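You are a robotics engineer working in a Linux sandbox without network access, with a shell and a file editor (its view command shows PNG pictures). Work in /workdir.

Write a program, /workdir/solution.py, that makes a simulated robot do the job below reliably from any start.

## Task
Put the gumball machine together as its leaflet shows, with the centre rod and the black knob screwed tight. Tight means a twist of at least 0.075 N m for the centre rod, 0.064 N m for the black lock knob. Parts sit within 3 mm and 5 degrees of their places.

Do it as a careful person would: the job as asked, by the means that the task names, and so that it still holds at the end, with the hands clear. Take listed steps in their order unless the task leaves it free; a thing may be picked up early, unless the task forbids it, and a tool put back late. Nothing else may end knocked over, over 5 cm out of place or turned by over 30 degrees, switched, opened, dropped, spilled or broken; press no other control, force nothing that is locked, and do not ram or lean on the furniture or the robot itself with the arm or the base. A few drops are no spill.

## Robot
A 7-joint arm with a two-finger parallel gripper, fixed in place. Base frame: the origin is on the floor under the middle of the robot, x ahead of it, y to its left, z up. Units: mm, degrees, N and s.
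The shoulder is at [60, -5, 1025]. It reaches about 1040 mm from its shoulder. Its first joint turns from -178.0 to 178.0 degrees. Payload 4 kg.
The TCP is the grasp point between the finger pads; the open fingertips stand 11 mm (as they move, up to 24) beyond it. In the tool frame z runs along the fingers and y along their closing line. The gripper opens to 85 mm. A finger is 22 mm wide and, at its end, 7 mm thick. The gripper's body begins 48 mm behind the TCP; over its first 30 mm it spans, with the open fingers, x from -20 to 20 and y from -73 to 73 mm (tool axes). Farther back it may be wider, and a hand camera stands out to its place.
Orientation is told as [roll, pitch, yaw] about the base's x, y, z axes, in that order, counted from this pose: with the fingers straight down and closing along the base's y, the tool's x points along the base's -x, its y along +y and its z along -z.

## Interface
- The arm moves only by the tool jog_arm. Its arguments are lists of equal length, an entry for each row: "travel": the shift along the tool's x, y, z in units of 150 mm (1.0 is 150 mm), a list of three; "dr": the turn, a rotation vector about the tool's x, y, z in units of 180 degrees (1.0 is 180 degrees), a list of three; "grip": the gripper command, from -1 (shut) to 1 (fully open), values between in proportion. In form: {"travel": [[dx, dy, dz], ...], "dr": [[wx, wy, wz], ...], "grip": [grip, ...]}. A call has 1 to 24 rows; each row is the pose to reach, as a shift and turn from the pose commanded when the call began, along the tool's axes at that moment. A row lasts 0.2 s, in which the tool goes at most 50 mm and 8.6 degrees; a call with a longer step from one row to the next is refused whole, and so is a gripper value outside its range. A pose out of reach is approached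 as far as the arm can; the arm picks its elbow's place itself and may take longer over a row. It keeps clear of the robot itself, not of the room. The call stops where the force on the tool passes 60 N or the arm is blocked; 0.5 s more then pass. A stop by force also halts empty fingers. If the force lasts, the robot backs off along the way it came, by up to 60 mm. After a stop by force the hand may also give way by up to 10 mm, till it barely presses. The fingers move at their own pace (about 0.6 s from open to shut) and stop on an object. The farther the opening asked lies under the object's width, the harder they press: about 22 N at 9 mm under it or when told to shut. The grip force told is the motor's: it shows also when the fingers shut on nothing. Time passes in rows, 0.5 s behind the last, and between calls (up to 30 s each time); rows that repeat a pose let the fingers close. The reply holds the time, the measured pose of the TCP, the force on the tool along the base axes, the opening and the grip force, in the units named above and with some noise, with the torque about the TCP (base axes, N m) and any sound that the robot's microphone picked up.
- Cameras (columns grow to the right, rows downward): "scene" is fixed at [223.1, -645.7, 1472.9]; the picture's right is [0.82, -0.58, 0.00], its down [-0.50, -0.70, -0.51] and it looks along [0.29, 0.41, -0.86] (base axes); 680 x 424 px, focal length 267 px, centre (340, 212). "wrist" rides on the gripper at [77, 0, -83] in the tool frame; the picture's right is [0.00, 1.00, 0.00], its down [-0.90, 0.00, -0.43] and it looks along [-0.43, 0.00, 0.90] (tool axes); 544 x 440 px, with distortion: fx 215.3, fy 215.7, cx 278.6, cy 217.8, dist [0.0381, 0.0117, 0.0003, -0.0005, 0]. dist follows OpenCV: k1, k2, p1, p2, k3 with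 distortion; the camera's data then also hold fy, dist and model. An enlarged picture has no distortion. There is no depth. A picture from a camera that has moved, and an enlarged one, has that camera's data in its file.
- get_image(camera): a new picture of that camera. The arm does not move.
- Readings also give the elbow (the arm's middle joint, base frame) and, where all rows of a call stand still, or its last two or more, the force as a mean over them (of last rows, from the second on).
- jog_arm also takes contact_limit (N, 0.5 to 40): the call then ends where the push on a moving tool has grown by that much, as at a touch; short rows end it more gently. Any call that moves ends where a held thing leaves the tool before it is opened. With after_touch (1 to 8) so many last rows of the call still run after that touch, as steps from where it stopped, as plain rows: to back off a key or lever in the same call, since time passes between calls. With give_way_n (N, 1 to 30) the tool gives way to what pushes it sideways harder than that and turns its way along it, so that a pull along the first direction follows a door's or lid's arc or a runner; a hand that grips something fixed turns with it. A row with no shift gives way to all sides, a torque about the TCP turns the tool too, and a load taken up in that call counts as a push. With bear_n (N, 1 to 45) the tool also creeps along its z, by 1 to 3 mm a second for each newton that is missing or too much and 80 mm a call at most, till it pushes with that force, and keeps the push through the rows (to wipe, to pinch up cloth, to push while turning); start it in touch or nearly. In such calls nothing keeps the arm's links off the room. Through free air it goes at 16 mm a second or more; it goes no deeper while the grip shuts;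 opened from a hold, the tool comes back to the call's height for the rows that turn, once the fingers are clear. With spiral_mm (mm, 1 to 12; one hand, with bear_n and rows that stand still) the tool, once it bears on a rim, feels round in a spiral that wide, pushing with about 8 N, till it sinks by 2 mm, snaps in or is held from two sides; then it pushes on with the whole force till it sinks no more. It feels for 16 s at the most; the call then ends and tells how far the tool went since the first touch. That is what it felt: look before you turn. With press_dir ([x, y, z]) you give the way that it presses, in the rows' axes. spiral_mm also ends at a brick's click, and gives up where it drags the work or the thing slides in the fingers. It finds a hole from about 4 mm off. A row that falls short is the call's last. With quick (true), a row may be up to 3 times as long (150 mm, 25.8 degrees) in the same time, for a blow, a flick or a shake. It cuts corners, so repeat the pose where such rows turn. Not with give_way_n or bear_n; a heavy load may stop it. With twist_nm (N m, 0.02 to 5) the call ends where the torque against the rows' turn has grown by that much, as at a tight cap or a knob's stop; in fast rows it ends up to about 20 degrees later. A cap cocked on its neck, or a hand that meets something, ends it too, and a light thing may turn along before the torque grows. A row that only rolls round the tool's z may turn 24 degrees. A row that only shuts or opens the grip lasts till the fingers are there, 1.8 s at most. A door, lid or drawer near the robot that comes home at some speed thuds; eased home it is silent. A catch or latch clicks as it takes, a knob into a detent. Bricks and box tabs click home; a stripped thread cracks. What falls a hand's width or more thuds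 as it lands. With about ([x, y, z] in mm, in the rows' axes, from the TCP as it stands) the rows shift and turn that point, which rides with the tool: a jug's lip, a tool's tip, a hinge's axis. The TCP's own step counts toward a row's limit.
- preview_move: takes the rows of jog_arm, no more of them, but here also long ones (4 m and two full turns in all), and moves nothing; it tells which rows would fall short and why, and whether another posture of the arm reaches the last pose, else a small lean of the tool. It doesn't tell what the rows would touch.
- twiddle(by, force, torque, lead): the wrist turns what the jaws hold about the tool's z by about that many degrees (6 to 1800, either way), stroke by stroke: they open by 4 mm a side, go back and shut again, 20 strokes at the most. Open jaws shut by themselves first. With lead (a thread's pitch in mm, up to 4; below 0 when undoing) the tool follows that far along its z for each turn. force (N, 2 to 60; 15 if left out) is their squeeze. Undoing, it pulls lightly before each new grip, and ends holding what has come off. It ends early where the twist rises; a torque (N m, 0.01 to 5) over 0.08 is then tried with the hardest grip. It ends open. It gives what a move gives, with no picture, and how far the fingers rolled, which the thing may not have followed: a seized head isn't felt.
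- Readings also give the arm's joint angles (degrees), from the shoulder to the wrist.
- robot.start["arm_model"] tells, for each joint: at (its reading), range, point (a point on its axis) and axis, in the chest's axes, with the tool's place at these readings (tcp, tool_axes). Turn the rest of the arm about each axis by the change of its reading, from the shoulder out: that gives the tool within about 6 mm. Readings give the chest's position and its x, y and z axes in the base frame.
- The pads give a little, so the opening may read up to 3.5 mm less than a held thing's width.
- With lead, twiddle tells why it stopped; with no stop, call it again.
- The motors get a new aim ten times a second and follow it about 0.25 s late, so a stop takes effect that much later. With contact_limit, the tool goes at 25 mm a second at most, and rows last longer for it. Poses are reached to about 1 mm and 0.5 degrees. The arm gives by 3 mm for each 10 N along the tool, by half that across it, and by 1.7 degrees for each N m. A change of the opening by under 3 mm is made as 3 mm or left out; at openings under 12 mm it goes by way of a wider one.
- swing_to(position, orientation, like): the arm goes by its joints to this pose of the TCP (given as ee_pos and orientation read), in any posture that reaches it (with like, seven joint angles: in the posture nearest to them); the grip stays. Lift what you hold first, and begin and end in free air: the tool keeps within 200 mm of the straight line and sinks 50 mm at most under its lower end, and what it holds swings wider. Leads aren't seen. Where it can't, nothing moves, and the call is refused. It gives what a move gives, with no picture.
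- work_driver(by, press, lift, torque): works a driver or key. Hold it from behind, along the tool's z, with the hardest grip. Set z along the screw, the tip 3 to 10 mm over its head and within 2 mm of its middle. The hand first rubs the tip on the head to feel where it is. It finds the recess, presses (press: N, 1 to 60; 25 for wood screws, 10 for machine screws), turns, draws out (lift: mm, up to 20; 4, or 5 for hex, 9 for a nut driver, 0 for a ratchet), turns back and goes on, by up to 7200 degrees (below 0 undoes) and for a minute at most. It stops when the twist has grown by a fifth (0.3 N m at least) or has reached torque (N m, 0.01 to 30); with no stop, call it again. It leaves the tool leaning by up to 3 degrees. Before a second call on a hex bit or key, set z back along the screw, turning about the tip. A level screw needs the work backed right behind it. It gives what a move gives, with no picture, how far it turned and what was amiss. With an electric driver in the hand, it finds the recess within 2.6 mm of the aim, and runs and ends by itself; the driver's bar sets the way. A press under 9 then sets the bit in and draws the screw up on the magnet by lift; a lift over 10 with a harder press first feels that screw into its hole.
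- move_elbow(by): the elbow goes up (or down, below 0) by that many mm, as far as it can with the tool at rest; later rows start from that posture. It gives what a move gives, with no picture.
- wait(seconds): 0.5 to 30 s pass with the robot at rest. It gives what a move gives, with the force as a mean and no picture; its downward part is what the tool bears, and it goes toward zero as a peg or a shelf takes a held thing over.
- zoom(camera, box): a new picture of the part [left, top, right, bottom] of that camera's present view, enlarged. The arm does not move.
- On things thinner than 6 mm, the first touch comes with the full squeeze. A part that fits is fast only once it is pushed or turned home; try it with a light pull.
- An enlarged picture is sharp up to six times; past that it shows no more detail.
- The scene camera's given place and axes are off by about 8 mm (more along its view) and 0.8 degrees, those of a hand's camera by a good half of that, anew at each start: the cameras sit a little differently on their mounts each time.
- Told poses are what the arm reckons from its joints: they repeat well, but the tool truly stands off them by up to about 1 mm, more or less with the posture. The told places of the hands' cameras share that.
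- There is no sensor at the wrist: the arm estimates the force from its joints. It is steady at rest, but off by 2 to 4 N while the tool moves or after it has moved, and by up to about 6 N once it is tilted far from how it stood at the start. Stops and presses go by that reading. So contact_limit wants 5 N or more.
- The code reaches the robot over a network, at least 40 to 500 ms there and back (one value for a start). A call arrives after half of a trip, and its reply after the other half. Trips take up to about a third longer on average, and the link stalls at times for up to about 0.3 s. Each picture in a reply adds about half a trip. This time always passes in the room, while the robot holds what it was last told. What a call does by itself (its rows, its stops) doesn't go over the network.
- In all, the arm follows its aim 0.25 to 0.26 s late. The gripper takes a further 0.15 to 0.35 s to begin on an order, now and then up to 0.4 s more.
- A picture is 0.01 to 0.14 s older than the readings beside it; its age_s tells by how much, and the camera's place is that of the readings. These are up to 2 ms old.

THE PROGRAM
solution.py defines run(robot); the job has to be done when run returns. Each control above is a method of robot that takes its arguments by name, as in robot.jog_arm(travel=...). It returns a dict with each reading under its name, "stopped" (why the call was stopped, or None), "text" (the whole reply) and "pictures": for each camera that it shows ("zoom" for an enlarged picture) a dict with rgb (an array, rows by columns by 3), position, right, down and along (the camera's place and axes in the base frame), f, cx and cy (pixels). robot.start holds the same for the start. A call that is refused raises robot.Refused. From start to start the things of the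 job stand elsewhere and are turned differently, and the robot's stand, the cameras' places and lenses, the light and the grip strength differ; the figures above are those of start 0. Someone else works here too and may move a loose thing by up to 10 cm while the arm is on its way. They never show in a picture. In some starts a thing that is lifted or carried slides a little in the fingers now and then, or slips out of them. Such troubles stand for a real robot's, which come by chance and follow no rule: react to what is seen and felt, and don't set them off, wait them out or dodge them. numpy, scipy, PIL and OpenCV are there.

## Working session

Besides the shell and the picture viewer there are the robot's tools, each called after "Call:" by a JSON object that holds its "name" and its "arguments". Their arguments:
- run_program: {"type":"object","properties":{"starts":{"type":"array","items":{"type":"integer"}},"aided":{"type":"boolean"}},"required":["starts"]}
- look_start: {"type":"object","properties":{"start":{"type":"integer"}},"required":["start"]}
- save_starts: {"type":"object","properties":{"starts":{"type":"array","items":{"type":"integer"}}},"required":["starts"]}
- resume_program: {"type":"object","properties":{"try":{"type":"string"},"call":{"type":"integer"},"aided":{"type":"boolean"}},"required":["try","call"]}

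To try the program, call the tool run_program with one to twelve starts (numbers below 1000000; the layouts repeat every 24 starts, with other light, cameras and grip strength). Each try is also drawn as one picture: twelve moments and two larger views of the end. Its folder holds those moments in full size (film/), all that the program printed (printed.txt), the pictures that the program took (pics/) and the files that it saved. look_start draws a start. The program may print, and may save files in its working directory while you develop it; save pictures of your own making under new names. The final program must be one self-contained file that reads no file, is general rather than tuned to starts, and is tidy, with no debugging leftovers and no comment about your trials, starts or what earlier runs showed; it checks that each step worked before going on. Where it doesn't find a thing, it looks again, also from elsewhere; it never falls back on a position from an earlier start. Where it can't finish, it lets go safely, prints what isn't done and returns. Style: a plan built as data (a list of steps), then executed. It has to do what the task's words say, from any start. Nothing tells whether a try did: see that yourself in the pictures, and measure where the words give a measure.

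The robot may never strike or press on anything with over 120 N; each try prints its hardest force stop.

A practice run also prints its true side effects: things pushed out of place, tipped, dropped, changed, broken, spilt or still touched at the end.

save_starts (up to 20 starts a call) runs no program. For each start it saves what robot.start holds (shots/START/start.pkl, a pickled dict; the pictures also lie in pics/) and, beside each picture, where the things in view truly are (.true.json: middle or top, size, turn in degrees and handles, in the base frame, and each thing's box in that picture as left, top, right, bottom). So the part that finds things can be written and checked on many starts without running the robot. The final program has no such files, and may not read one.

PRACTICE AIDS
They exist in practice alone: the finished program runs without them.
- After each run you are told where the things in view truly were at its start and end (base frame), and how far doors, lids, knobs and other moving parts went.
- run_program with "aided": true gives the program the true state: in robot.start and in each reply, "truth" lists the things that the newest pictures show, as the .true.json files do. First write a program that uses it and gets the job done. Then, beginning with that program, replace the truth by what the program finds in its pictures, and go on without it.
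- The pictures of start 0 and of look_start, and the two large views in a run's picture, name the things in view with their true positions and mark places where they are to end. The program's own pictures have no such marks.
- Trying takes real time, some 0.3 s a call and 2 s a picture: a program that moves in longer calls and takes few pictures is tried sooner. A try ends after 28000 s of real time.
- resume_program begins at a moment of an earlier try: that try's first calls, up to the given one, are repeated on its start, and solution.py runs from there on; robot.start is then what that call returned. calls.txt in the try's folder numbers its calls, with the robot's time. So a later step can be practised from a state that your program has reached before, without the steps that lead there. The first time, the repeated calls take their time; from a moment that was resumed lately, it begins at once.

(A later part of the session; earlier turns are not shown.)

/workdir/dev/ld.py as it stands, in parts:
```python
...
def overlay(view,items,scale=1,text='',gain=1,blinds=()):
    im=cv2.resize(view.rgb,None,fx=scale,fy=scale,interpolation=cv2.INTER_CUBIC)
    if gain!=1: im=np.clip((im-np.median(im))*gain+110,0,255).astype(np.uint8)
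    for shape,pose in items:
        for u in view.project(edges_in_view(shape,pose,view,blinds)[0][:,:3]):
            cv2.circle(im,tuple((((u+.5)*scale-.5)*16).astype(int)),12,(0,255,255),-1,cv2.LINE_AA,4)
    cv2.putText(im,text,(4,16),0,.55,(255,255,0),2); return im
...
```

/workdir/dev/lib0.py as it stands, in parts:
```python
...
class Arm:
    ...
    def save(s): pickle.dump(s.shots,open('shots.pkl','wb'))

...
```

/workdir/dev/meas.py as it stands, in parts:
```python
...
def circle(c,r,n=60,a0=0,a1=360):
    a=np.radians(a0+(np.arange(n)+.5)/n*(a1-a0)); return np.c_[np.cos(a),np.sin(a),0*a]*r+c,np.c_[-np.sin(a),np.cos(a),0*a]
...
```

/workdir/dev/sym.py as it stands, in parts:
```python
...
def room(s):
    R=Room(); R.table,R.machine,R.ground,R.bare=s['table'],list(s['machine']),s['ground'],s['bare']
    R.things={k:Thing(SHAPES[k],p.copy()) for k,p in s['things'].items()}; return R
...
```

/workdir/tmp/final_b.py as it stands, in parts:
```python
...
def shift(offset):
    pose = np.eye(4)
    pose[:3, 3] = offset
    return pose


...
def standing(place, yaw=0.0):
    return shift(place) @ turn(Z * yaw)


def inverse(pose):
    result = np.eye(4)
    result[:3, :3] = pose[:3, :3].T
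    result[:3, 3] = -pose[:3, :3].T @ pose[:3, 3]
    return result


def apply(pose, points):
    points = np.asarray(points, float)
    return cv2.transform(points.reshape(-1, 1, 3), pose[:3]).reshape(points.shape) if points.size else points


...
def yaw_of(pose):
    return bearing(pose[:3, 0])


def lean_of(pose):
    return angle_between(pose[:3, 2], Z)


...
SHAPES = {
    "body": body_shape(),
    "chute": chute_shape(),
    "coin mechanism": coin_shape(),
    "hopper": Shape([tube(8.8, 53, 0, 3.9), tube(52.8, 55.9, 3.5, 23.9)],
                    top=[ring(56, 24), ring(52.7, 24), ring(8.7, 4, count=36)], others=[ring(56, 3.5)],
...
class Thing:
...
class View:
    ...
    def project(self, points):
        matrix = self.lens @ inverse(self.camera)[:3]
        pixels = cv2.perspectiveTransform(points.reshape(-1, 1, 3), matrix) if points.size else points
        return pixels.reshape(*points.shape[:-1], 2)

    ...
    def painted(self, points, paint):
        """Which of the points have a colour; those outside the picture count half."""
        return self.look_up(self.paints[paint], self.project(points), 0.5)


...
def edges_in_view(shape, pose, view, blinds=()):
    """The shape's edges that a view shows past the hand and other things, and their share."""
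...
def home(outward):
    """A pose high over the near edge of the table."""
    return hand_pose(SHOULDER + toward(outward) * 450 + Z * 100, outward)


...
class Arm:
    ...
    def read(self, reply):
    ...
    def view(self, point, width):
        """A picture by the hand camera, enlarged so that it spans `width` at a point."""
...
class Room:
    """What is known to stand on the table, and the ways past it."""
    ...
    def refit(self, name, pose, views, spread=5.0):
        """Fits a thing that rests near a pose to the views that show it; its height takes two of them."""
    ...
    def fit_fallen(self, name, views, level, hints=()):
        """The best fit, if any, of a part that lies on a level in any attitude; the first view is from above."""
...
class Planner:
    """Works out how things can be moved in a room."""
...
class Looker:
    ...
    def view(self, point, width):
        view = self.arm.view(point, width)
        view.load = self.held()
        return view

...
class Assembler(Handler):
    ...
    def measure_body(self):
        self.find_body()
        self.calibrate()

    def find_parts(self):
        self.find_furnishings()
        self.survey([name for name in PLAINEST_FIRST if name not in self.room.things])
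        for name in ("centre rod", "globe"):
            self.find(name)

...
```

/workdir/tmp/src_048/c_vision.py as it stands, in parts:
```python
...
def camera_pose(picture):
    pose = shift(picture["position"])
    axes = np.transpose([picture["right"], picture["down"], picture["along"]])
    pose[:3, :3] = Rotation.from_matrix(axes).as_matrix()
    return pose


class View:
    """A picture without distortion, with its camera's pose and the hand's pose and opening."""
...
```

```bash
cd /workdir; cat > dev/replay.py <<'E'
exec(open('/workdir/dev/vw.py').read())
import time
def allpics(run):
    fs=sorted(glob.glob(f'/workdir/runs/{run}/pics/*_zoom.json'),key=lambda f:int(f.split('/')[-1].split('_')[0]))
    return {int(f.split('/')[-1].split('_')[0]):f for f in fs}
def rd(f):
    d=json.load(open(f)); d['rgb']=cv2.imread(f[:-4]+'png')[...,::-1].copy(); return d
def told_mount():
    d=json.load(open('/workdir/start0/pics/000_wrist.json')); p=shift([409.7,-179.8,1100.8]); p[:3,:3]=np.diag([-1.,1,-1])
    return inverse(p)@camera_pose(d)
class FA:
    opening=85
class Replay(Assembler):
    def __init__(self,run):
        self.room=Room(); self.load=None; self.planner=Planner(self.room); self.misses=0
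        self.files=allpics(run); self.queue=list(self.files); self.told=told_mount()
        self.arm=FA(); self.arm.mount=self.told.copy(); self.arm.pose=home(0); self.arm.swing=lambda g:None
    def get(self,n,opening=85):
        p=rd(self.files[n]); tool=camera_pose(p)@inverse(self.told); v=View(p,tool@self.arm.mount,tool,opening); v.n=n; return v
    def look(self,*a,**k):
        v=self.get(self.queue.pop(0)); self.arm.pose=v.tool; return v
    def start(self,place):
        self.body_guesses=lambda:[np.array([*place,740.])]
        self.measure_body(); self.find_parts()
E
cat > tmp/t1.py <<'E'
exec(open('/workdir/dev/replay.py').read())
R=Replay('048_start69'); t=time.time(); R.start((505,-530)); print(time.time()-t, R.queue[:3])
for k,v in R.room.things.items(): print(k, np.round(v.middle,1), round(yaw_of(v.pose),1), round(lean_of(v.pose),1))
pickle.dump((R.arm.mount,R.room.table,{k:v.pose for k,v in R.room.things.items()},R.room.ground,R.room.bare),open('tmp/r69.pkl','wb'))
save([overlay(R.get(n),[(t.shape,t.pose) for t in R.room.things.values()],text=str(n)) for n in (26,28,37,42,44,47)],'tmp/a.png',3)
E
python tmp/t1.py 2>&1 | tail -30; cat src/c_vision.py
```

```text
Traceback (most recent call last):
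  File "/workdir/tmp/t1.py", line 1, in <module>
    exec(open('/workdir/dev/replay.py').read())
    ~~~~^^^^^^^^^^^^^^^^^^^^^^^^^^^^^^^^^^^^^^^
  File "<string>", line 1, in <module>
  File "<string>", line 1, in <module>
  File "<string>", line 1, in <module>
  [Previous line repeated 1 more time]
  File "<string>", line 4, in <module>
  File "/workdir/dev/sheet.py", line 2, in <module>
    run=sys.argv[1]; out=sys.argv[2]; cols=int(sys.argv[3]); w=int(sys.argv[4]); ims=[]
        ~~~~~~~~^^^
IndexError: list index out of range
# -------------------------------------------------------------------------------- pictures

DIRECTIONS = 12
SLACKS = (2, 5, 9)


def camera_pose(picture):
    pose = shift(picture["position"])
    axes = np.transpose([picture["right"], picture["down"], picture["along"]])
    pose[:3, :3] = Rotation.from_matrix(axes).as_matrix()
    return pose


class View:
    """A picture without distortion, with its camera's pose and the hand's pose and opening."""

    def __init__(self, picture, camera, tool=None, opening=None):
        self.rgb = np.asarray(picture["rgb"])
        self.lens = np.array([[picture["f"], 0, picture["cx"] - 0.5],
                              [0, picture.get("fy", picture["f"]), picture["cy"] - 0.5], [0, 0, 1]])
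        self.camera, self.tool, self.opening = camera, tool, opening
        self.load = None        # the thing in the fingers
        self.size = np.array(self.rgb.shape[1::-1])
        self.spread = {}

    @property
    def eye(self):
        return place_of(self.camera)

    def project(self, points):
        matrix = self.lens @ inverse(self.camera)[:3]
        pixels = cv2.perspectiveTransform(points.reshape(-1, 1, 3), matrix) if points.size else points
        return pixels.reshape(*points.shape[:-1], 2)

    def onto_level(self, pixels, z):
        """Where the pixels' lines of sight meet a level plane."""
        rays = np.c_[pixels, np.ones(len(pixels))] @ (self.camera[:3, :3] @ np.linalg.inv(self.lens)).T
        return self.eye + rays * ((z - self.eye[2]) / np.minimum(rays[:, 2], -1e-3))[:, None]

    def shows(self, pixels):
        return within(pixels, (3, 3), self.size - 6)

    def scale(self, point):
        """Pixels to the mm at a point."""
        return self.lens[0, 0] / max(apply(inverse(self.camera), point)[2], 1)

    def trace(self, edges):
        """The pixels of edge points and the edges' normals there."""
        pixels = self.project(edges[..., :3])
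        along = unit(self.project(edges[..., :3] + 0.1 * edges[..., 3:]) - pixels)
        return pixels, along[..., ::-1] * (1, -1)

    def look_up(self, picture, pixels, outside, layer=0):
        """The values of a picture, or of layers of one, at pixels."""
        width, height = self.size
        column, row = np.moveaxis((pixels + 0.5).astype(np.int32), -1, 0)
        return np.where(self.shows(pixels), picture.take((layer * height + row) * width + column, mode="clip"), outside)

    @cached_property
    def tone(self):
        return cv2.GaussianBlur(np.sqrt(self.rgb.astype(np.float32)) * 16, (0, 0), 0.9)

    @cached_property
    def contrast(self):
        """For each direction of the normal and each pixel, how clearly a sharp edge passes (0 to 255)."""
        gx, gy = (cv2.Sobel(self.tone, cv2.CV_32F, *order, scale=1 / 8) for order in ((1, 0), (0, 1)))
        xx, yy, xy = (cv2.GaussianBlur(np.einsum("ijk,ijk->ij", a, b), (0, 0), 0.8)
                      for a, b in ((gx, gx), (gy, gy), (gx, gy)))
        slope = np.sqrt(np.hypot(xx - yy, 2 * xy))
        ridge = np.maximum(slope - 0.8 * cv2.GaussianBlur(slope, (0, 0), 3), 0)
        strength = (255 * ridge / (ridge + 2.5 * np.median(slope) + 0.3)).astype(np.uint8)
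        angle = (np.degrees(np.arctan2(2 * xy, xx - yy)) % 360 / 2).astype(np.uint8)
        match = np.cos(np.radians(np.arange(256) + 0.5 - np.arange(0, 180, 180 / DIRECTIONS)[:, None])) ** 16
        tables = (255 * match).astype(np.uint8)
        return [cv2.multiply(strength, cv2.LUT(angle, table), scale=1 / 255) for table in tables]

    def evidence(self, pixels, normals, slack):
        """How clearly (0 to 1) an edge of the right direction passes within `slack` pixels of each pixel."""
        slack = min(SLACKS, key=lambda known: abs(known - slack))
        if slack not in self.spread:
            disc = cv2.getStructuringElement(cv2.MORPH_ELLIPSE, (slack // 2 * 2 + 1,) * 2)
            self.spread[slack] = np.array([cv2.GaussianBlur(cv2.dilate(layer, disc), (0, 0), slack / 2.5)
                                           for layer in self.contrast])
        angle = np.arctan2(normals[..., 1], normals[..., 0], dtype=np.float32)
        layer = (angle * (DIRECTIONS / np.pi) + DIRECTIONS + 0.5).astype(np.int32) % DIRECTIONS
        return self.look_up(self.spread[slack], pixels, 0, layer) / np.float32(255)

    def offsets(self, pixels, normals, reach):
        """How far along its normal the best edge lies from each pixel, and how much it counts."""
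        steps = np.arange(-reach - 1, reach + 1.01, 0.5)
        along = normals[:, ::-1] * (1, -1)
        profile = 0
        for aside in (-3, -1.5, 0, 1.5, 3):
            grid = ((pixels + along * aside)[:, None] + normals[:, None] * steps[:, None]).astype(np.float32)
            profile = profile + cv2.remap(self.tone, grid, None, cv2.INTER_LINEAR, borderMode=cv2.BORDER_REPLICATE) / 5
        slope = length(profile[:, 2:] - profile[:, :-2])
        left, middle, right, steps = slope[:, :-2], slope[:, 1:-1], slope[:, 2:], steps[2:-2]
        merit = np.sqrt(middle) * ((middle >= left) & (middle >= right)) * np.exp(-(steps / reach) ** 2)
        best = np.arange(len(pixels)), merit.argmax(1)
        left, middle, right = left[best], middle[best], right[best]
        fraction = np.clip((right - left) / (4 * middle - 2 * left - 2 * right + 1e-6), -0.5, 0.5)
        weight = (merit[best] > 0) * middle ** 2 / (middle ** 2 + (2.5 * self.grain) ** 2)
        return steps[best[1]] + fraction / 2, weight * self.shows(pixels)

    @cached_property
    def grain(self):
        return float(np.median(length(np.diff(self.tone[::3], axis=1)))) + 0.15

    @cached_property
    def paints(self):
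        colour = cv2.GaussianBlur(self.rgb.astype(np.float32), (0, 0), 0.8) + 4
        red, green, blue = colour.transpose(2, 0, 1)
        value = (red + green + blue) / 3
        around = cv2.resize(cv2.medianBlur(cv2.resize(value.astype(np.uint8), (68, 55)), 31), self.size) + 1.0
        span = np.maximum.reduce([red, green, blue]) - np.minimum.reduce([red, green, blue])
        gold = (red > 1.35 * blue) & (green > 1.3 * blue) & (green > 0.55 * red) & (red > 0.92 * green)
        glare = (value > 1.3 * around) & (cv2.blur(gold.astype(np.float32), (13, 13)) > 0.05)
        return {"red": (red > 1.45 * green) & (red > 1.45 * blue) & (green < 1.35 * blue), "gold": gold | glare,
                "light": (span < 0.45 * value) & (value > 0.9 * around),
                "dark": value < 0.8 * around, "plain": span < 0.3 * value}

    def busy(self, points, reach):
        """How clearly (0 to 1) any edge shows near each of some points; fully outside the picture."""
        size = int(2 * reach * self.scale(points.mean(0))) + 1
        edges = cv2.dilate(cv2.blur(np.max(self.contrast, 0), (3, 3)), np.ones((size, size), np.uint8))
        return self.look_up(edges, self.project(points), 255) / 255

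    def painted(self, points, paint):
        """Which of the points have a colour; those outside the picture count half."""
        return self.look_up(self.paints[paint], self.project(points), 0.5)


@dataclass
class Fit:
    pose: np.ndarray
    support: float = 0.0    # how well the edges in view agree with the pictures, 0 to 1
    seen: float = 0.0       # the share of the edges that is in view
    merit: float = 0.0      # the sum of what speaks for the pose, less what chance would give


def edges_in_view(shape, pose, view, blinds=()):
    """The shape's edges that a view shows past the hand and other things, and their share."""
    edges = moved(pose, shape.edges(apply(inverse(pose), view.eye)))
    count = len(edges)
    edges = edges[view.shows(view.project(edges[:, :3]))]
    if view.tool is not None:
        blinds = [*blinds, (hand_shape(round(view.opening)), view.tool, 0.4)]
    if view.load and view.load.shape is not shape and not view.load.shape.ball:
        blinds = [*blinds, (view.load.shape, view.load.pose, 1.0)]
    for blind, where, margin in blinds:
        back = inverse(where)
        edges = edges[~blind.hides(apply(back, edges[:, :3]), apply(back, view.eye), margin)]
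    return edges, len(edges) / max(count, 1)


def pixel_rates(view, points, axes):
    """How the points' pixels move with the six small motions in the frame `axes`."""
    pixels, back = view.project(points), inverse(axes)
    return np.stack([view.project(apply(axes @ motion(0.01 * step) @ back, points)) - pixels
                     for step in np.eye(6)], 2) / 0.01


def search(sights, axes, spread, count=3):
    """The best few distinct motions within `spread` that lay the edges onto the pictures' edges."""
    free = spread > 0
    random = np.random.default_rng(0)
    traces = []
    for view, edges in sights:
        edges = edges[::len(edges) * len(sights) // 240 + 1]
        traces.append((view, *view.trace(edges), pixel_rates(view, edges[:, :3], axes)))
    sway = np.sqrt(np.mean(np.vstack([(rates ** 2).sum(1) for *_, rates in traces]), 0)) + 1e-6

    def best_around(centre, ranges, tries):
        pixels = np.maximum(ranges * sway, 1)[free]
        slack = max(1, 1.3 * (np.prod(2 * pixels) / tries) ** (1 / free.sum()))
        amounts = centre + np.vstack([np.zeros(6), random.uniform(-1, 1, (tries, 6)) * ranges])
        scores = 0
        for view, at, normals, rates in traces:
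            shifted = at + (amounts @ rates.reshape(-1, 6).T).reshape(-1, *at.shape)
            scores = scores + view.evidence(shifted, normals, slack).sum(1)
        return amounts[np.argsort(-scores)], min(slack, 9)

    ranked, slack = best_around(np.zeros(6), spread, 3000)
    found = []
    while len(ranked) and len(found) < count:
        near = np.minimum(spread, 2 * slack / sway)
        found.append(best_around(ranked[0], near, 800)[0][0])
        ranked = ranked[(abs(ranked - ranked[0]) * sway).max(1) > 2.5 * slack]
    return found


def misfit(view, edges, reach):
    """The edges' normals in the picture, their offsets from its edges, and robust weights."""
    pixels, normals = view.trace(edges)
    offsets, weights = view.offsets(pixels, normals, reach)
    return normals, offsets, weights / (1 + (offsets / (reach / 3.5)) ** 2)


def settle(sights, axes, spread):
    """The small motion that lays the edges exactly onto the pictures' edges."""
    total = np.eye(4)
    stiffness = np.diag(1 / np.maximum(spread, 1e-4) ** 2)
    for reach in (5, 4, 3, 3, 2, 2, 2):
        left, right = stiffness.copy(), np.zeros(6)
        for view, edges in sights:
            edges = moved(total, edges)
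            normals, offsets, weights = misfit(view, edges, reach)
            rates = np.einsum("mi,mij->mj", normals, pixel_rates(view, edges[:, :3], axes))
            left += (rates.T * weights) @ rates / 4
            right += (rates.T * weights) @ offsets / 4
        total = axes @ motion(np.linalg.solve(left, right)) @ inverse(axes) @ total
    return total


def judge(shape, pose, views, blinds=(), slack=2):
    scores, shares, colours = [np.zeros(0)], [0.0], []
    for view in views:
        edges, share = edges_in_view(shape, pose, view, blinds)
        if len(edges) > 10:
            scores.append(view.evidence(*view.trace(edges), slack))
            shares.append(share)
            if shape.paint:
                colours.append(view.painted(apply(pose, shape.swatch), shape.paint).mean())
    scores = np.concatenate(scores)
    colour = min(1, 0.3 + 1.4 * np.mean(colours)) if colours else 1
    scores *= colour
    return Fit(pose, scores.sum() / max(len(scores), 1), max(shares), (scores - 0.15).sum())


def fit(shape, pose, views, spread, blinds=(), axes=None, give=None, trust=1.03):
    """Fits a shape near a pose.

    `spread` is the range searched for the three shifts and three turns in the frame `axes` (the
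    base's axes at the shape's middle, if none is given), and `give` how readily each of them
    yields in the fine fit. A pose farther off has to be `trust` times as good as the nearest.
    """
    def sights_at(where):
        sights = [(view, edges_in_view(shape, where, view, blinds)[0]) for view in views]
        return [(view, edges) for view, edges in sights if len(edges) > 10]

    def settled(amounts):
        guess = axes @ motion(amounts) @ inverse(axes) @ pose
        for _ in range(2):
            guess = settle(sights_at(guess), axes, np.array(give or spread, float)) @ guess
        return judge(shape, guess, views, blinds)

    axes = shift(apply(pose, shape.centre)) if axes is None else axes
    sights = sights_at(pose)
    if not sights:
        return Fit(pose)
    nearest = settled(np.zeros(6))
    best = max(map(settled, search(sights, axes, np.array(spread, float))), key=lambda found: found.merit)
    return best if best.merit > trust * nearest.merit else nearest


def fit_held(shape, pose, view, blinds, slid):
    """Fits a part in the fingers; one that has slid, or seems to have, is sought all over the pads' plane."""
    def fitted(guess, spread):
        return fit(shape, guess, [view], (*spread, 3 * bool(shape.period)), blinds, axes=pads,
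                   give=(3, 3, 3, 0.3, 0.3, 0.3), trust=1.15)

    def credit(found):
        return found.support * min(found.seen, 0.45) * (1 - gap_between(pose, found.pose)[1] / 300)

    pads = view.tool @ shift(Z * 18)
    near = fitted(pose, (3, 1.5, 3, 2, 4))
    if not slid and near.support > shape.faint + 0.07 and length(apply(near.pose - pose, shape.centre)) < 2.5:
        return near
    far = max((fitted(pads @ turn(Y * pitch) @ inverse(pads) @ raised(pose, -drop), (6, 1.5, 4, 2, 4.5))
               for drop in range(-7, 22, 7) for pitch in range(-24, 25, 8)), key=credit)
    return far if credit(far) > credit(near) * (1.03 if slid else 1.17) else near


def best_turned(shape, pose, views, step, blinds=()):
    """The pose, turned about its own axis by that multiple of a step at which it looks right."""
    turned = [pose @ turn(Z * yaw) for yaw in np.arange(0, shape.period, step)]
    return max(turned, key=lambda pose: judge(shape, pose, views, blinds, 5).support)


def scan(shape, rest, view, taken=(), count=4, coarse=False):
    """The likeliest poses in a view, with their scores, of a shape that lies like `rest` anywhere.

    Places within the `taken` things are left out.
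    """
    def scores(pose, shifts, samples):
        outlines = shape.outlines(apply(inverse(pose), view.eye - shifts))
        chosen = np.linspace(0, len(shape.top) + outlines.shape[1] - 1, samples).astype(int)
        top = moved(pose, shape.top[chosen[chosen < len(shape.top)]])
        edges = np.concatenate([np.broadcast_to(top, (len(shifts), *top.shape)),
                                moved(pose, outlines[:, chosen[len(top):] - len(shape.top)])], 1)
        edges[..., :3] += shifts[:, None]
        return view.evidence(*view.trace(edges), stride + 1).mean(1)

    stride = 8 if coarse else 4
    anchor = apply(rest, shape.top[:, :3].mean(0))
    grid = np.mgrid[2:view.size[0]:stride, 2:view.size[1]:stride].reshape(2, -1).T
    if shape.radius < 40:
        busy = cv2.blur(np.max(view.contrast, 0), (int(shape.radius * view.scale(anchor)) + 3,) * 2)
        busy = view.look_up(busy, grid, 0)
        grid = grid[busy > np.quantile(busy, 0.6)]
    spots = view.onto_level(grid, anchor[2])
    spots = spots[reach_to(spots) < 1150]
    for thing in taken:
        spots = spots[~thing.covers(spots)]
    yaws = [0] if shape.disc or not shape.period else np.arange(0, shape.period, np.clip(400 / shape.radius, 4, 10))
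    found = []
    for yaw in yaws:
        pose, shifts = turn(Z * yaw, anchor) @ rest, spots - anchor
        colour = np.ones(len(shifts))
        if shape.paint:
            swatch = apply(pose, shape.swatch[::len(shape.swatch) // 8 + 1])
            colour = view.painted(swatch + shifts[:, None], shape.paint).mean(1)
        shifts, weight = shifts[colour > 0.3], np.minimum(1, 0.3 + colour[colour > 0.3])
        for samples, kept in ((48, 600), (160, 60)) if len(yaws) == 1 else ((16, 700), (40, 100), (120, 5)):
            merit = weight * np.concatenate([scores(pose, some, samples)
                                             for some in np.array_split(shifts, len(shifts) // 1000 + 1)])
            best = np.argsort(-merit)[:kept]
            shifts, weight, merit = shifts[best], weight[best], merit[best]
        found += [(score, shift(offset) @ pose) for score, offset in zip(merit, shifts)]
    return distinct(shape, found, count)


def distinct(shape, found, count):
    """The best few of some scored poses, without those that repeat a better one."""
    kept = []
    for score, pose in sorted(found, key=lambda entry: -entry[0]):
        if all(length(apply(pose, shape.centre) - apply(other, shape.centre)) > max(10, shape.radius / 4)
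               or not shape.disc and abs(wrap(yaw_of(pose) - yaw_of(other), shape.period or 1)) > 25
               for _, other in kept):
            kept.append((score, pose))
            if len(kept) == count:
                break
    return kept


def calibrate(shape, poses, views, mount):
    """The camera's pose on the hand, and the shape's pose, at which all views agree.

    `poses` are the shape's poses as fitted to each view alone with the present `mount`.
    """
    marks = []
    for pose, view in zip(poses, views):
        edges = edges_in_view(shape, pose, view)[0]
        normals, offsets, weights = misfit(view, edges, 2)
        pixels = view.project(edges[:, :3]) + normals * offsets[:, None]
        marks.append((apply(inverse(pose), edges[:, :3]), pixels, normals, np.sqrt(weights)))

    def errors(amounts):
        pose = poses[0] @ motion(amounts[6:])
        for view in views:
            view.camera = view.tool @ mount @ motion(amounts[:6])
        return np.concatenate([((view.project(apply(pose, points)) - pixels) * normals).sum(1) * weights
                               for view, (points, pixels, normals, weights) in zip(views, marks)])

    amounts = np.zeros(12)
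    stiffness = np.diag([0.1] * 3 + [10] * 3 + [0] * 3 + [1e6, 1e6, 0])
    for _ in range(6):
        now = errors(amounts)
        rates = np.array([(errors(amounts + 0.01 * step) - now) / 0.01 for step in np.eye(12)])
        amounts -= np.linalg.solve(rates @ rates.T + stiffness, rates @ now + stiffness @ amounts)
    return mount @ motion(amounts[:6]), poses[0] @ motion(amounts[6:]), np.sqrt(np.mean(errors(amounts) ** 2))
```

View /workdir/tmp/a.png

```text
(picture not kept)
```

```bash
cd /workdir; cat dev/ld.py; mv dev/sheet.py dev/csheet.py; cat > dev/sheet.py <<'E'
import cv2,numpy as np
def overlay(view,items,text='',blinds=()):
    im=np.ascontiguousarray(view.rgb[...,::-1]).copy()
    for shape,pose in items:
        e,_=edges_in_view(shape,pose,view,blinds)
        for p in view.project(e[:,:3]): cv2.circle(im,tuple(np.rint(p).astype(int).tolist()),1,(0,255,0),-1)
    cv2.putText(im,text,(4,16),0,0.55,(0,255,255),2)
    return im
def save(ims,path,cols=3):
    ims=[cv2.resize(i,(544,440)) for i in ims]
    while len(ims)%cols: ims.append(ims[0]*0)
    cv2.imwrite(path,np.vstack([np.hstack(ims[i:i+cols]) for i in range(0,len(ims),cols)]))
E
python tmp/t1.py 2>&1 | tail -30; ls shots | tr '\n' ' '; python - <<'E'
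import json,glob
for d in sorted(glob.glob('/workdir/shots/*'),key=lambda d:int(d.split('/')[-1])):
    for f in glob.glob(d+'/pics/*scene*.true.json'):
        t=json.load(open(f)); t=t if isinstance(t,list) else t.get('things',t)
        print(d.split('/')[-1],[(x['name'],x.get('size')) for x in t if 'tray' in x['name']])
E
```

```text
import glob,sys,pickle,time
sys.path.insert(0,'/workdir/dev')
exec(''.join(open(f).read() for f in sorted(glob.glob('/workdir/src/*.py'))))
from sheet import save
np.set_printoptions(suppress=True,precision=2,linewidth=170)
MOUNT0=np.eye(4); MOUNT0[:3,3]=[77,0,-83]; MOUNT0[:3,:3]=np.array([[0,1,0],[-0.9026,0,-0.4305],[-0.4305,0,0.9026]]).T
def oldview(s,mount=MOUNT0,told=False):
    T=np.eye(4);T[:3,:3]=s['R'];T[:3,3]=s['p']
    if told:
        C=np.eye(4);C[:3,:3]=np.array([s['right'],s['down'],s['along']]).T;C[:3,3]=s['position'];T=C@inverse(MOUNT0)
    return View(s,T@mount,T,85)
def overlay(view,items,scale=1,text='',gain=1,blinds=()):
    im=cv2.resize(view.rgb,None,fx=scale,fy=scale,interpolation=cv2.INTER_CUBIC)
    if gain!=1: im=np.clip((im-np.median(im))*gain+110,0,255).astype(np.uint8)
    for shape,pose in items:
        for u in view.project(edges_in_view(shape,pose,view,blinds)[0][:,:3]):
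            cv2.circle(im,tuple((((u+.5)*scale-.5)*16).astype(int)),12,(0,255,255),-1,cv2.LINE_AA,4)
    cv2.putText(im,text,(4,16),0,.55,(255,255,0),2); return im
import json
def truth(n):
    T={}
    for f in glob.glob(f'/workdir/shots/{n}/pics/*true.json'):
        for t in json.load(open(f))['things']: T.setdefault(t['name'].split()[-1],t)
    return T
def loadviews(run,final=True):
    D=pickle.load(open(glob.glob(f'/workdir/runs/{run}/views.pkl')[0],'rb')); out=[]
    for d in D['views']:
        v=View(d['picture'],d['tool']@(D['mount'] if final else d['mount']),d['tool'],d['opening']); v.joints=d['joints']; v.note=d.get('note',''); out.append(v)
    return out,D
Traceback (most recent call last):
  File "/workdir/tmp/t1.py", line 2, in <module>
    R=Replay('048_start69'); t=time.time(); R.start((505,-530)); print(time.time()-t, R.queue[:3])
                                            ~~~~~~~^^^^^^^^^^^^
  File "<string>", line 24, in start
  File "<string>", line 2098, in measure_body
  File "<string>", line 1715, in find_body
NameError: name 'log' is not defined
0 1 10 11 12 13 14 15 16 17 18 19 2 3 4 5 6 7 8 9 0 [('grey parts tray', [240.0, 320.0, 18.0])]
1 []
2 [('grey parts tray', [240.0, 320.0, 16.0])]
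3 [('grey parts tray', [240.0, 320.0, 18.0]), ('grey parts tray', [240.0, 320.0, 16.0])]
4 []
5 [('grey parts tray', [240.0, 320.0, 16.0])]
6 [('grey parts tray', [240.0, 320.0, 16.0])]
7 []
8 []
9 [('grey parts tray', [240.0, 320.0, 16.0])]
10 [('grey parts tray', [240.0, 320.0, 16.0])]
11 [('grey parts tray', [240.0, 320.0, 16.0]), ('grey parts tray', [240.0, 320.0, 18.0])]
12 [('grey parts tray', [240.0, 320.0, 16.0]), ('grey parts tray', [240.0, 320.0, 18.0])]
13 [('grey parts tray', [240.0, 320.0, 18.0])]
14 [('grey parts tray', [240.0, 320.0, 18.0])]
15 []
16 [('grey parts tray', [240.0, 320.0, 18.0])]
17 []
18 [('grey parts tray', [240.0, 320.0, 18.0])]
19 [('grey parts tray', [240.0, 320.0, 18.0])]
```

View /workdir/tmp/a.png

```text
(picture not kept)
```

```bash
cd /workdir; sed -i 's/cv2.resize(i,(544,440))/cv2.resize(i[...,::-1],(544,440))/' dev/sheet.py; cat >> dev/replay.py <<'E'
def log(*a,**k): pass
def say(*a): print(*a)
E
rm tmp/a.png; python tmp/t1.py 2>&1 | tail -30
```

```text
calibrated 0.5448480079934325 [66.71 58.   58.7  56.74 57.14 56.37]
SHOW found globe [ 684.86 -363.3   796.4 ] lean 0.00011459347208369784
35.42326617240906 [86, 89, 93]
body [ 469.2 -526.1  803.4] -131.8 0.0
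first tray [ 275.9 -646.5  745.6] 44.6 0.0
second tray [ 580.  -337.9  745.6] 44.6 0.0
leaflet [ 683.2 -690.1  869.9] -136.0 0.0
hopper [ 545.6 -243.2  755.9] -0.0 0.4
lid [ 362.9 -647.9  756. ] 0.0 0.2
dosing wheel [ 271.  -718.   753.3] 104.3 0.3
brush plate [ 181.9 -623.   751.9] -135.7 0.5
coin mechanism [ 354.  -457.7  758.7] 116.0 3.1
chute [ 241.3 -518.3  762.7] -135.1 5.3
knob [ 425.6 -288.3  746. ] -0.0 0.2
centre rod [ 549.6 -412.9  812.6] 0.0 0.5
globe [ 684.9 -363.3  796.4] -55.8 0.0
```

View /workdir/tmp/a.png

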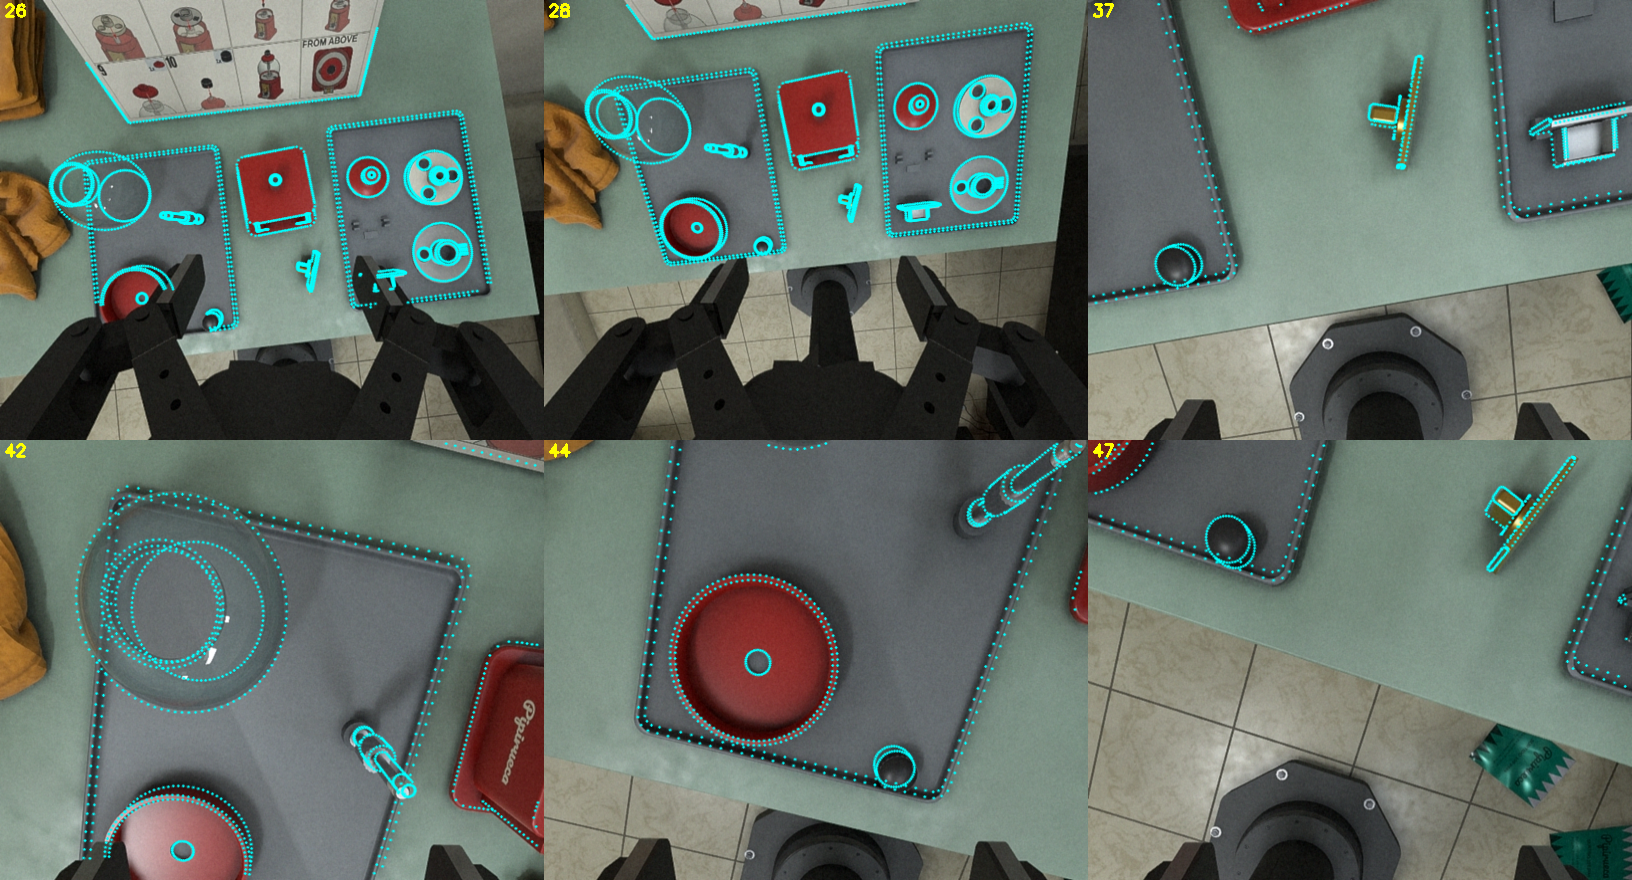

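```bash
cd /workdir; cat > tmp/t2.py <<'E'
exec(open('/workdir/dev/replay.py').read())
R=Replay('048_start69'); m,tb,P,g,b=pickle.load(open('tmp/r69.pkl','rb')); R.arm.mount=m; room=R.room; room.table=tb
room.things={k:Thing(SHAPES[k],p) for k,p in P.items()}
print('table',tb)
ims=[]
def show(name,f,vs,tag):
    sh=SHAPES[name]; col=[v.painted(apply(f.pose,sh.swatch),sh.paint).mean() for v in vs]
    print(tag,name,apply(f.pose,sh.centre),'lean',round(lean_of(f.pose),1),'yaw',round(yaw_of(f.pose),1),'sup',round(f.support,3),'col',np.array(col))
    ims.extend(overlay(v,[(sh,f.pose)],text=tag) for v in vs[:2])
vs=[R.get(n) for n in (806,808)]; f=room.refit('knob',P['knob'],vs,6); show('knob',f,vs,'806')
v=[R.get(811,45)]; f2=room.refit('knob',f.pose,v,3); show('knob',f2,v,'811')
room.things['body'].pose=standing(np.array([458,-485,tb])+0.,-135)
vs=[R.get(n) for n in (131,133)]; f=room.refit('coin mechanism',P['coin mechanism'],vs,6); show('coin mechanism',f,vs,'131')
room.things.pop('coin mechanism'); room.things.pop('body'); room.things['body']=Thing(SHAPES['body'],P['body'])
vs=[R.get(n) for n in (139,142,144)]; f=room.fit_fallen('coin mechanism',vs,tb); show('coin mechanism',f,vs,'139')
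vs=[R.get(n) for n in (382,384,386)]; f=room.fit_fallen('coin mechanism',vs,tb); show('coin mechanism',f,vs,'382')
for v in vs+[R.get(133)]:
    px=v.project(apply(f.pose,f and SHAPES['coin mechanism'].swatch)).astype(int); print([v.rgb[y,x].tolist() for x,y in px if 0<=x<544 and 0<=y<440])
print(R.get(133).rgb[300,140], R.get(133).rgb[300,160])
save(ims,'tmp/a.png',3)
E
python tmp/t2.py 2>&1 | tail -30
```

```text
table 739.8719978011892
806 knob [ 422.76 -287.93  751.47] lean 0.1 yaw 0.0 sup 0.424 col [1. 1.]
811 knob [ 422.72 -287.9   751.47] lean 0.2 yaw -0.0 sup 0.579 col [0.9]
131 coin mechanism [ 356.36 -451.9   758.27] lean 26.1 yaw 114.3 sup 0.024 col [0. 0.]
139 coin mechanism [ 380.99 -411.29  762.41] lean 7.1 yaw 114.4 sup 0.449 col [0.75 1.   1.  ]
382 coin mechanism [ 496.97 -349.44  765.28] lean 3.8 yaw -167.2 sup 0.394 col [1. 1. 1.]
[[161, 136, 59], [154, 128, 55], [86, 70, 27], [122, 100, 43], [207, 175, 82], [193, 161, 70], [168, 139, 64], [90, 73, 29]]
[[165, 141, 63], [168, 142, 63], [174, 149, 70], [165, 141, 61], [85, 66, 21], [78, 59, 20], [31, 26, 13], [98, 73, 19]]
[[149, 121, 52], [154, 126, 55], [171, 144, 62], [207, 176, 90], [235, 212, 140], [235, 216, 138], [48, 42, 22], [41, 36, 18]]
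[]
[77 72 27] [78 74 28]
```

View /workdir/tmp/a.png

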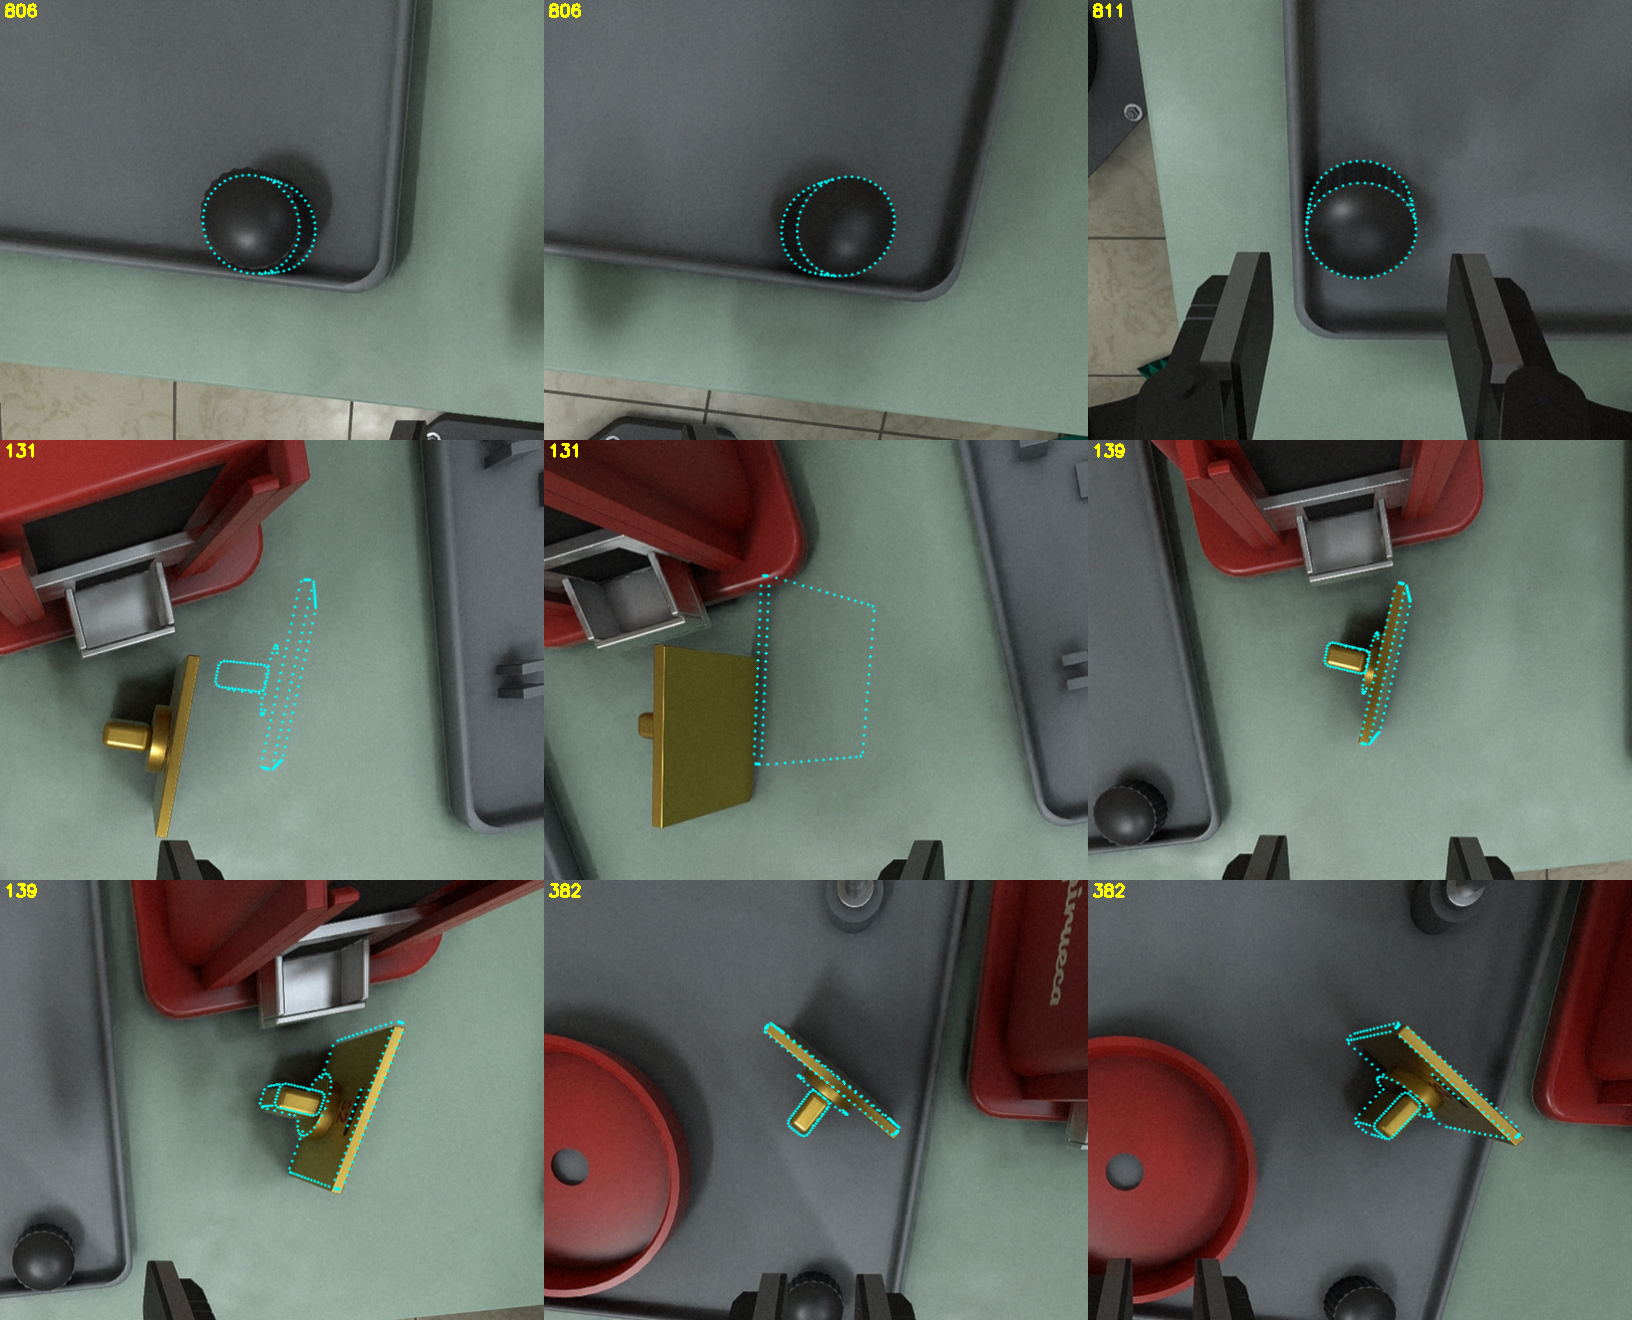

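```bash
cd /workdir; sed -n 1,150p src/g_plans.py; grep -n "knob" src/f_grasps.py; sed -n 1,50p src/f_grasps.py
```

```text
# -------------------------------------------------------------------------------- planning

@dataclass
class Step:
    part: str
    seat: tuple             # its place in the body's frame
    entry: float            # the height over that place at which it meets the machine
    onto: str = "body"      # the thing that it is lined up with
    twist: float = 0.0      # N m at which it counts as tight, if it is screwed on


PLAN = [
    Step("chute", (0, -48.6, 12), 82.5),
    Step("coin mechanism", (0, -48.6, 47), 47.5),
    Step("hopper", (0, 0, 95), 34),
    Step("dosing wheel", (0, 0, 99), 30),
    Step("brush plate", (0, 0, 109), 20),
    Step("centre rod", (0, 0, 119.3), 9.7, twist=0.075),
    Step("globe", (0, 0, 111.5), 135, onto="hopper"),
    Step("lid", (0, 0, 209.3), 37, onto="centre rod"),
    Step("knob", (0, 0, 236.6), 9.7, onto="centre rod", twist=0.064),
]
OVER_ENTRY = 10
CLEAR_OF_RIMS = 10


def step_for(part):
    return next(step for step in PLAN if step.part == part)


@lru_cache(maxsize=None)
def machine_shape(count):
    """The body with the parts of so many steps in their places; the glass is left out."""
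    placed = [(SHAPES[step.part], step.seat) for step in PLAN[:count] if step.part != "globe"]
    placed.append((SHAPES["body"], (0, 0, 0)))
    top, others = (np.vstack([moved(shift(seat), getattr(shape, kind)) for shape, seat in placed])
                   for kind in ("top", "others"))
    solids = np.vstack([shape.solids + (*seat, 0, 0, 0, 0, 0) for shape, seat in placed])
    hidden = Shape(solids).hides(top[:, :3], Z * 450, -0.1)
    return Shape(solids, [top[~hidden]], [top[hidden], others], period=360, disc=count > len(FRONT_PARTS), faint=0.33)


@dataclass
class Move:
    cost: float
    grasp: Grasp
    stops: list             # the poses that the part is taken to
    ghosts: list            # what must have room for it


def awkwardness(*poses):
    """How near poses come to the limits of the arm; infinite beyond them."""
    def strain(pose):
        stretch, straightness, tilt = length(wrist_of(pose)) - 690, 25 - posture_for(pose)[5], 150 - lean_of(pose)
        return (roll_of(pose) / 120) ** 2 + (np.maximum((stretch / 25, straightness / 10, tilt / 20), 0) ** 2).sum()

    return max(map(strain, poses)) if all(map(reachable, poses)) else np.inf


def cheapest(moves, surcharge):
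    """The move that costs least with its surcharge, which is worked out only as far as needed."""
    best = None
    for move in sorted(moves, key=lambda move: move.cost):
        if move.cost >= (best.cost if best else np.inf):
            break
        move.cost += surcharge(move)
        if move.cost < (best.cost if best else np.inf):
            best = move
    return best


class Planner:
    """Works out how things can be moved in a room."""

    def __init__(self, room):
        self.room = room
        self.failed = []        # poses of the hand at which taking or leaving something has gone wrong
        self.wedged = []        # parts for which there is no way out of the way

    @contextmanager
    def trying(self, pose):
        self.failed.append(pose)
        yield
        self.failed.pop()

    def has_failed(self, pose):
        return any(distance < 12 and angle < 20 for distance, angle in map(partial(gap_between, pose), self.failed))

    def movable(self):
        return [name for name in PLAINEST_FIRST
                if name in self.room.things and name not in (*self.room.machine, *self.wedged, "centre rod")]

    def in_the_way(self, move, name):
        return [other for other in self.movable() if other != name
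                and min(ghost.room_to(self.room.things[other], AMPLE) for ghost in move.ghosts) < TIGHT]

    def taking(self, name, pose, yielding=(), grasps=upright_grasps):
        """The moves that take hold of a thing at a pose, the cheapest first."""
        room, shape = self.room, SHAPES[name]
        moves = []
        for grasp in grasps(name, Thing(shape, pose)):
            rise = grasp.rise(shape)
            cost = grasp.drawback + awkwardness(*grasp.ends(pose, rise))
            if cost < np.inf and not self.has_failed(pose @ grasp.hand):
                ghosts = grasp.ghosts(pose, rise)
                cost += room.crowding(ghosts, [name, *room.machine * int(room.on_machine(pose))], yielding)
                moves.append(Move(cost, grasp, [], ghosts))
        return sorted((move for move in moves if move.cost < np.inf), key=lambda move: move.cost)

    def leaving(self, name, takes, goals, rise, ignored, yielding=()):
        """The best move that goes on from one of some takes to one of some goals."""
        def surcharge(move):
            if self.has_failed(move.stops[0] @ move.grasp.hand):
                return np.inf
            ghosts = [*move.grasp.ghosts(move.stops[0], rise), Thing(SHAPES[name], move.stops[0])]
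            move.ghosts = move.ghosts + ghosts
            return self.room.crowding(ghosts, [name, *ignored], yielding)

        return cheapest((Move(take.cost + awkwardness(*take.grasp.ends(goal, rise)), take.grasp, [goal], take.ghosts)
                         for take in takes for goal in goals
                         if not take.grasp.slanting or take.grasp.clears_ground(Thing(SHAPES[name], goal))), surcharge)

    def seating(self, step, takes, body=None, yielding=()):
        """The best move that goes on from one of some takes to the part's seat."""
        body = self.room.things["body"].pose if body is None else body
        seats = [body @ standing(step.seat, spin) for spin in range(0, 360, SHAPES[step.part].period or 15)]
        return self.leaving(step.part, [take for take in takes if take.grasp.seats], seats,
                            step.entry + OVER_ENTRY, self.room.machine, yielding)

    def fetching(self, step, yielding):
        """The best move that takes a part from where it lies to its seat."""
        pose = self.room.things[step.part].pose
        grasps = slanting_grasps if step.part == "centre rod" and lean_of(pose) > 15 else upright_grasps
        return self.seating(step, self.taking(step.part, pose, yielding, grasps), yielding=yielding)

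    def stays_open(self, name, take):
        """Whether a take still has room once the parts that go before are in their seats."""
        seated = [Thing(SHAPES[step.part], self.room.seat(step)) for step in PLAN[:PLAN.index(step_for(name))]]
        return all(ghost.room_to(part, AMPLE) > TIGHT for ghost, part in product(take.ghosts, seated))

    def walled_in(self, name):
        """Whether a part that can be taken now will be shut in by the machine when its turn comes."""
        takes = self.taking(name, self.room.things[name].pose, self.movable())
        return bool(takes) and not any(self.stays_open(name, take) for take in takes)

    def spots(self, name, keep_clear, size):
        """Poses on bare ground at which a part has room and is easy to take, the best first."""
        room, shape = self.room, SHAPES[name]
        others = [*room.others(name, *TRAYS), *keep_clear]
        bare = room.bare - size
85:    "knob": round_grasps(28.5, 2.5, [0], 5) + round_grasps(28.5, 9.5, (0, 15), 5, seats=False),
98:    "knob": [(Z * 7, toward(angle), 28.5) for angle in range(0, 180, 15)],
# ---------------------------------------------------------------------------------- grasps

HOVER = 22
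STEEPEST_TILT = 62


@dataclass(eq=False)
class Grasp:
    hand: np.ndarray        # the hand's pose in the part's frame
    width: float            # of the part between the pads
    opening: float          # of the fingers as they come and go
    drawback: float         # how much less sure it is than the best
    seats: bool             # whether it also serves to seat the part
    slanting: bool = False  # whether the hand comes along its fingers rather than along the part's axis

    @property
    def way(self):
        return -self.hand[:3, 2] if self.slanting else Z

    def rise(self, shape):
        """How far back from the grasp the hand waits, with the fingertips clear of the part."""
        return (shape.skin @ self.way).max() - apply(self.hand, Z * finger_length(self.width)) @ self.way + HOVER

    def over(self, pose, height):
        """The hand's pose, drawn back from the grasp of the part at a pose."""
        return pose @ shift(self.way * height) @ self.hand

    def ends(self, pose, rise):
        lifted = [raised(pose @ self.hand, rise)] if self.slanting else []
        return [self.over(pose, height) for height in (0, rise)] + lifted

    def ghosts(self, pose, rise):
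        """The open hand on its way to the part at a pose."""
        return [Thing(hand_shape(round(self.opening)), self.over(pose, height))
                for height in np.linspace(0, rise, int(rise / 25) + 2)]

    def tilt(self, pose):
        return 180 - lean_of(pose @ self.hand)

    def clears_ground(self, part):
        """Whether the hand stays over the part's lowest point, and the more so the farther from the fingertips."""
        return self.tilt(part.pose) < STEEPEST_TILT and all(
            (apply(part.pose @ self.hand, skin)[:, 2] - part.bottom > np.clip(-skin[:, 2] / 6, 1.2, 10)).all()
            for skin in (hand_shape(round(opening)).skin for opening in (self.width, self.opening)))

    def clears_part(self, shape):
        return all(Thing(hand_shape(round(opening)), self.hand).room_to(Thing(shape, np.eye(4)), 1) > 0.5
                   for opening in (self.width + 2, self.opening))
```

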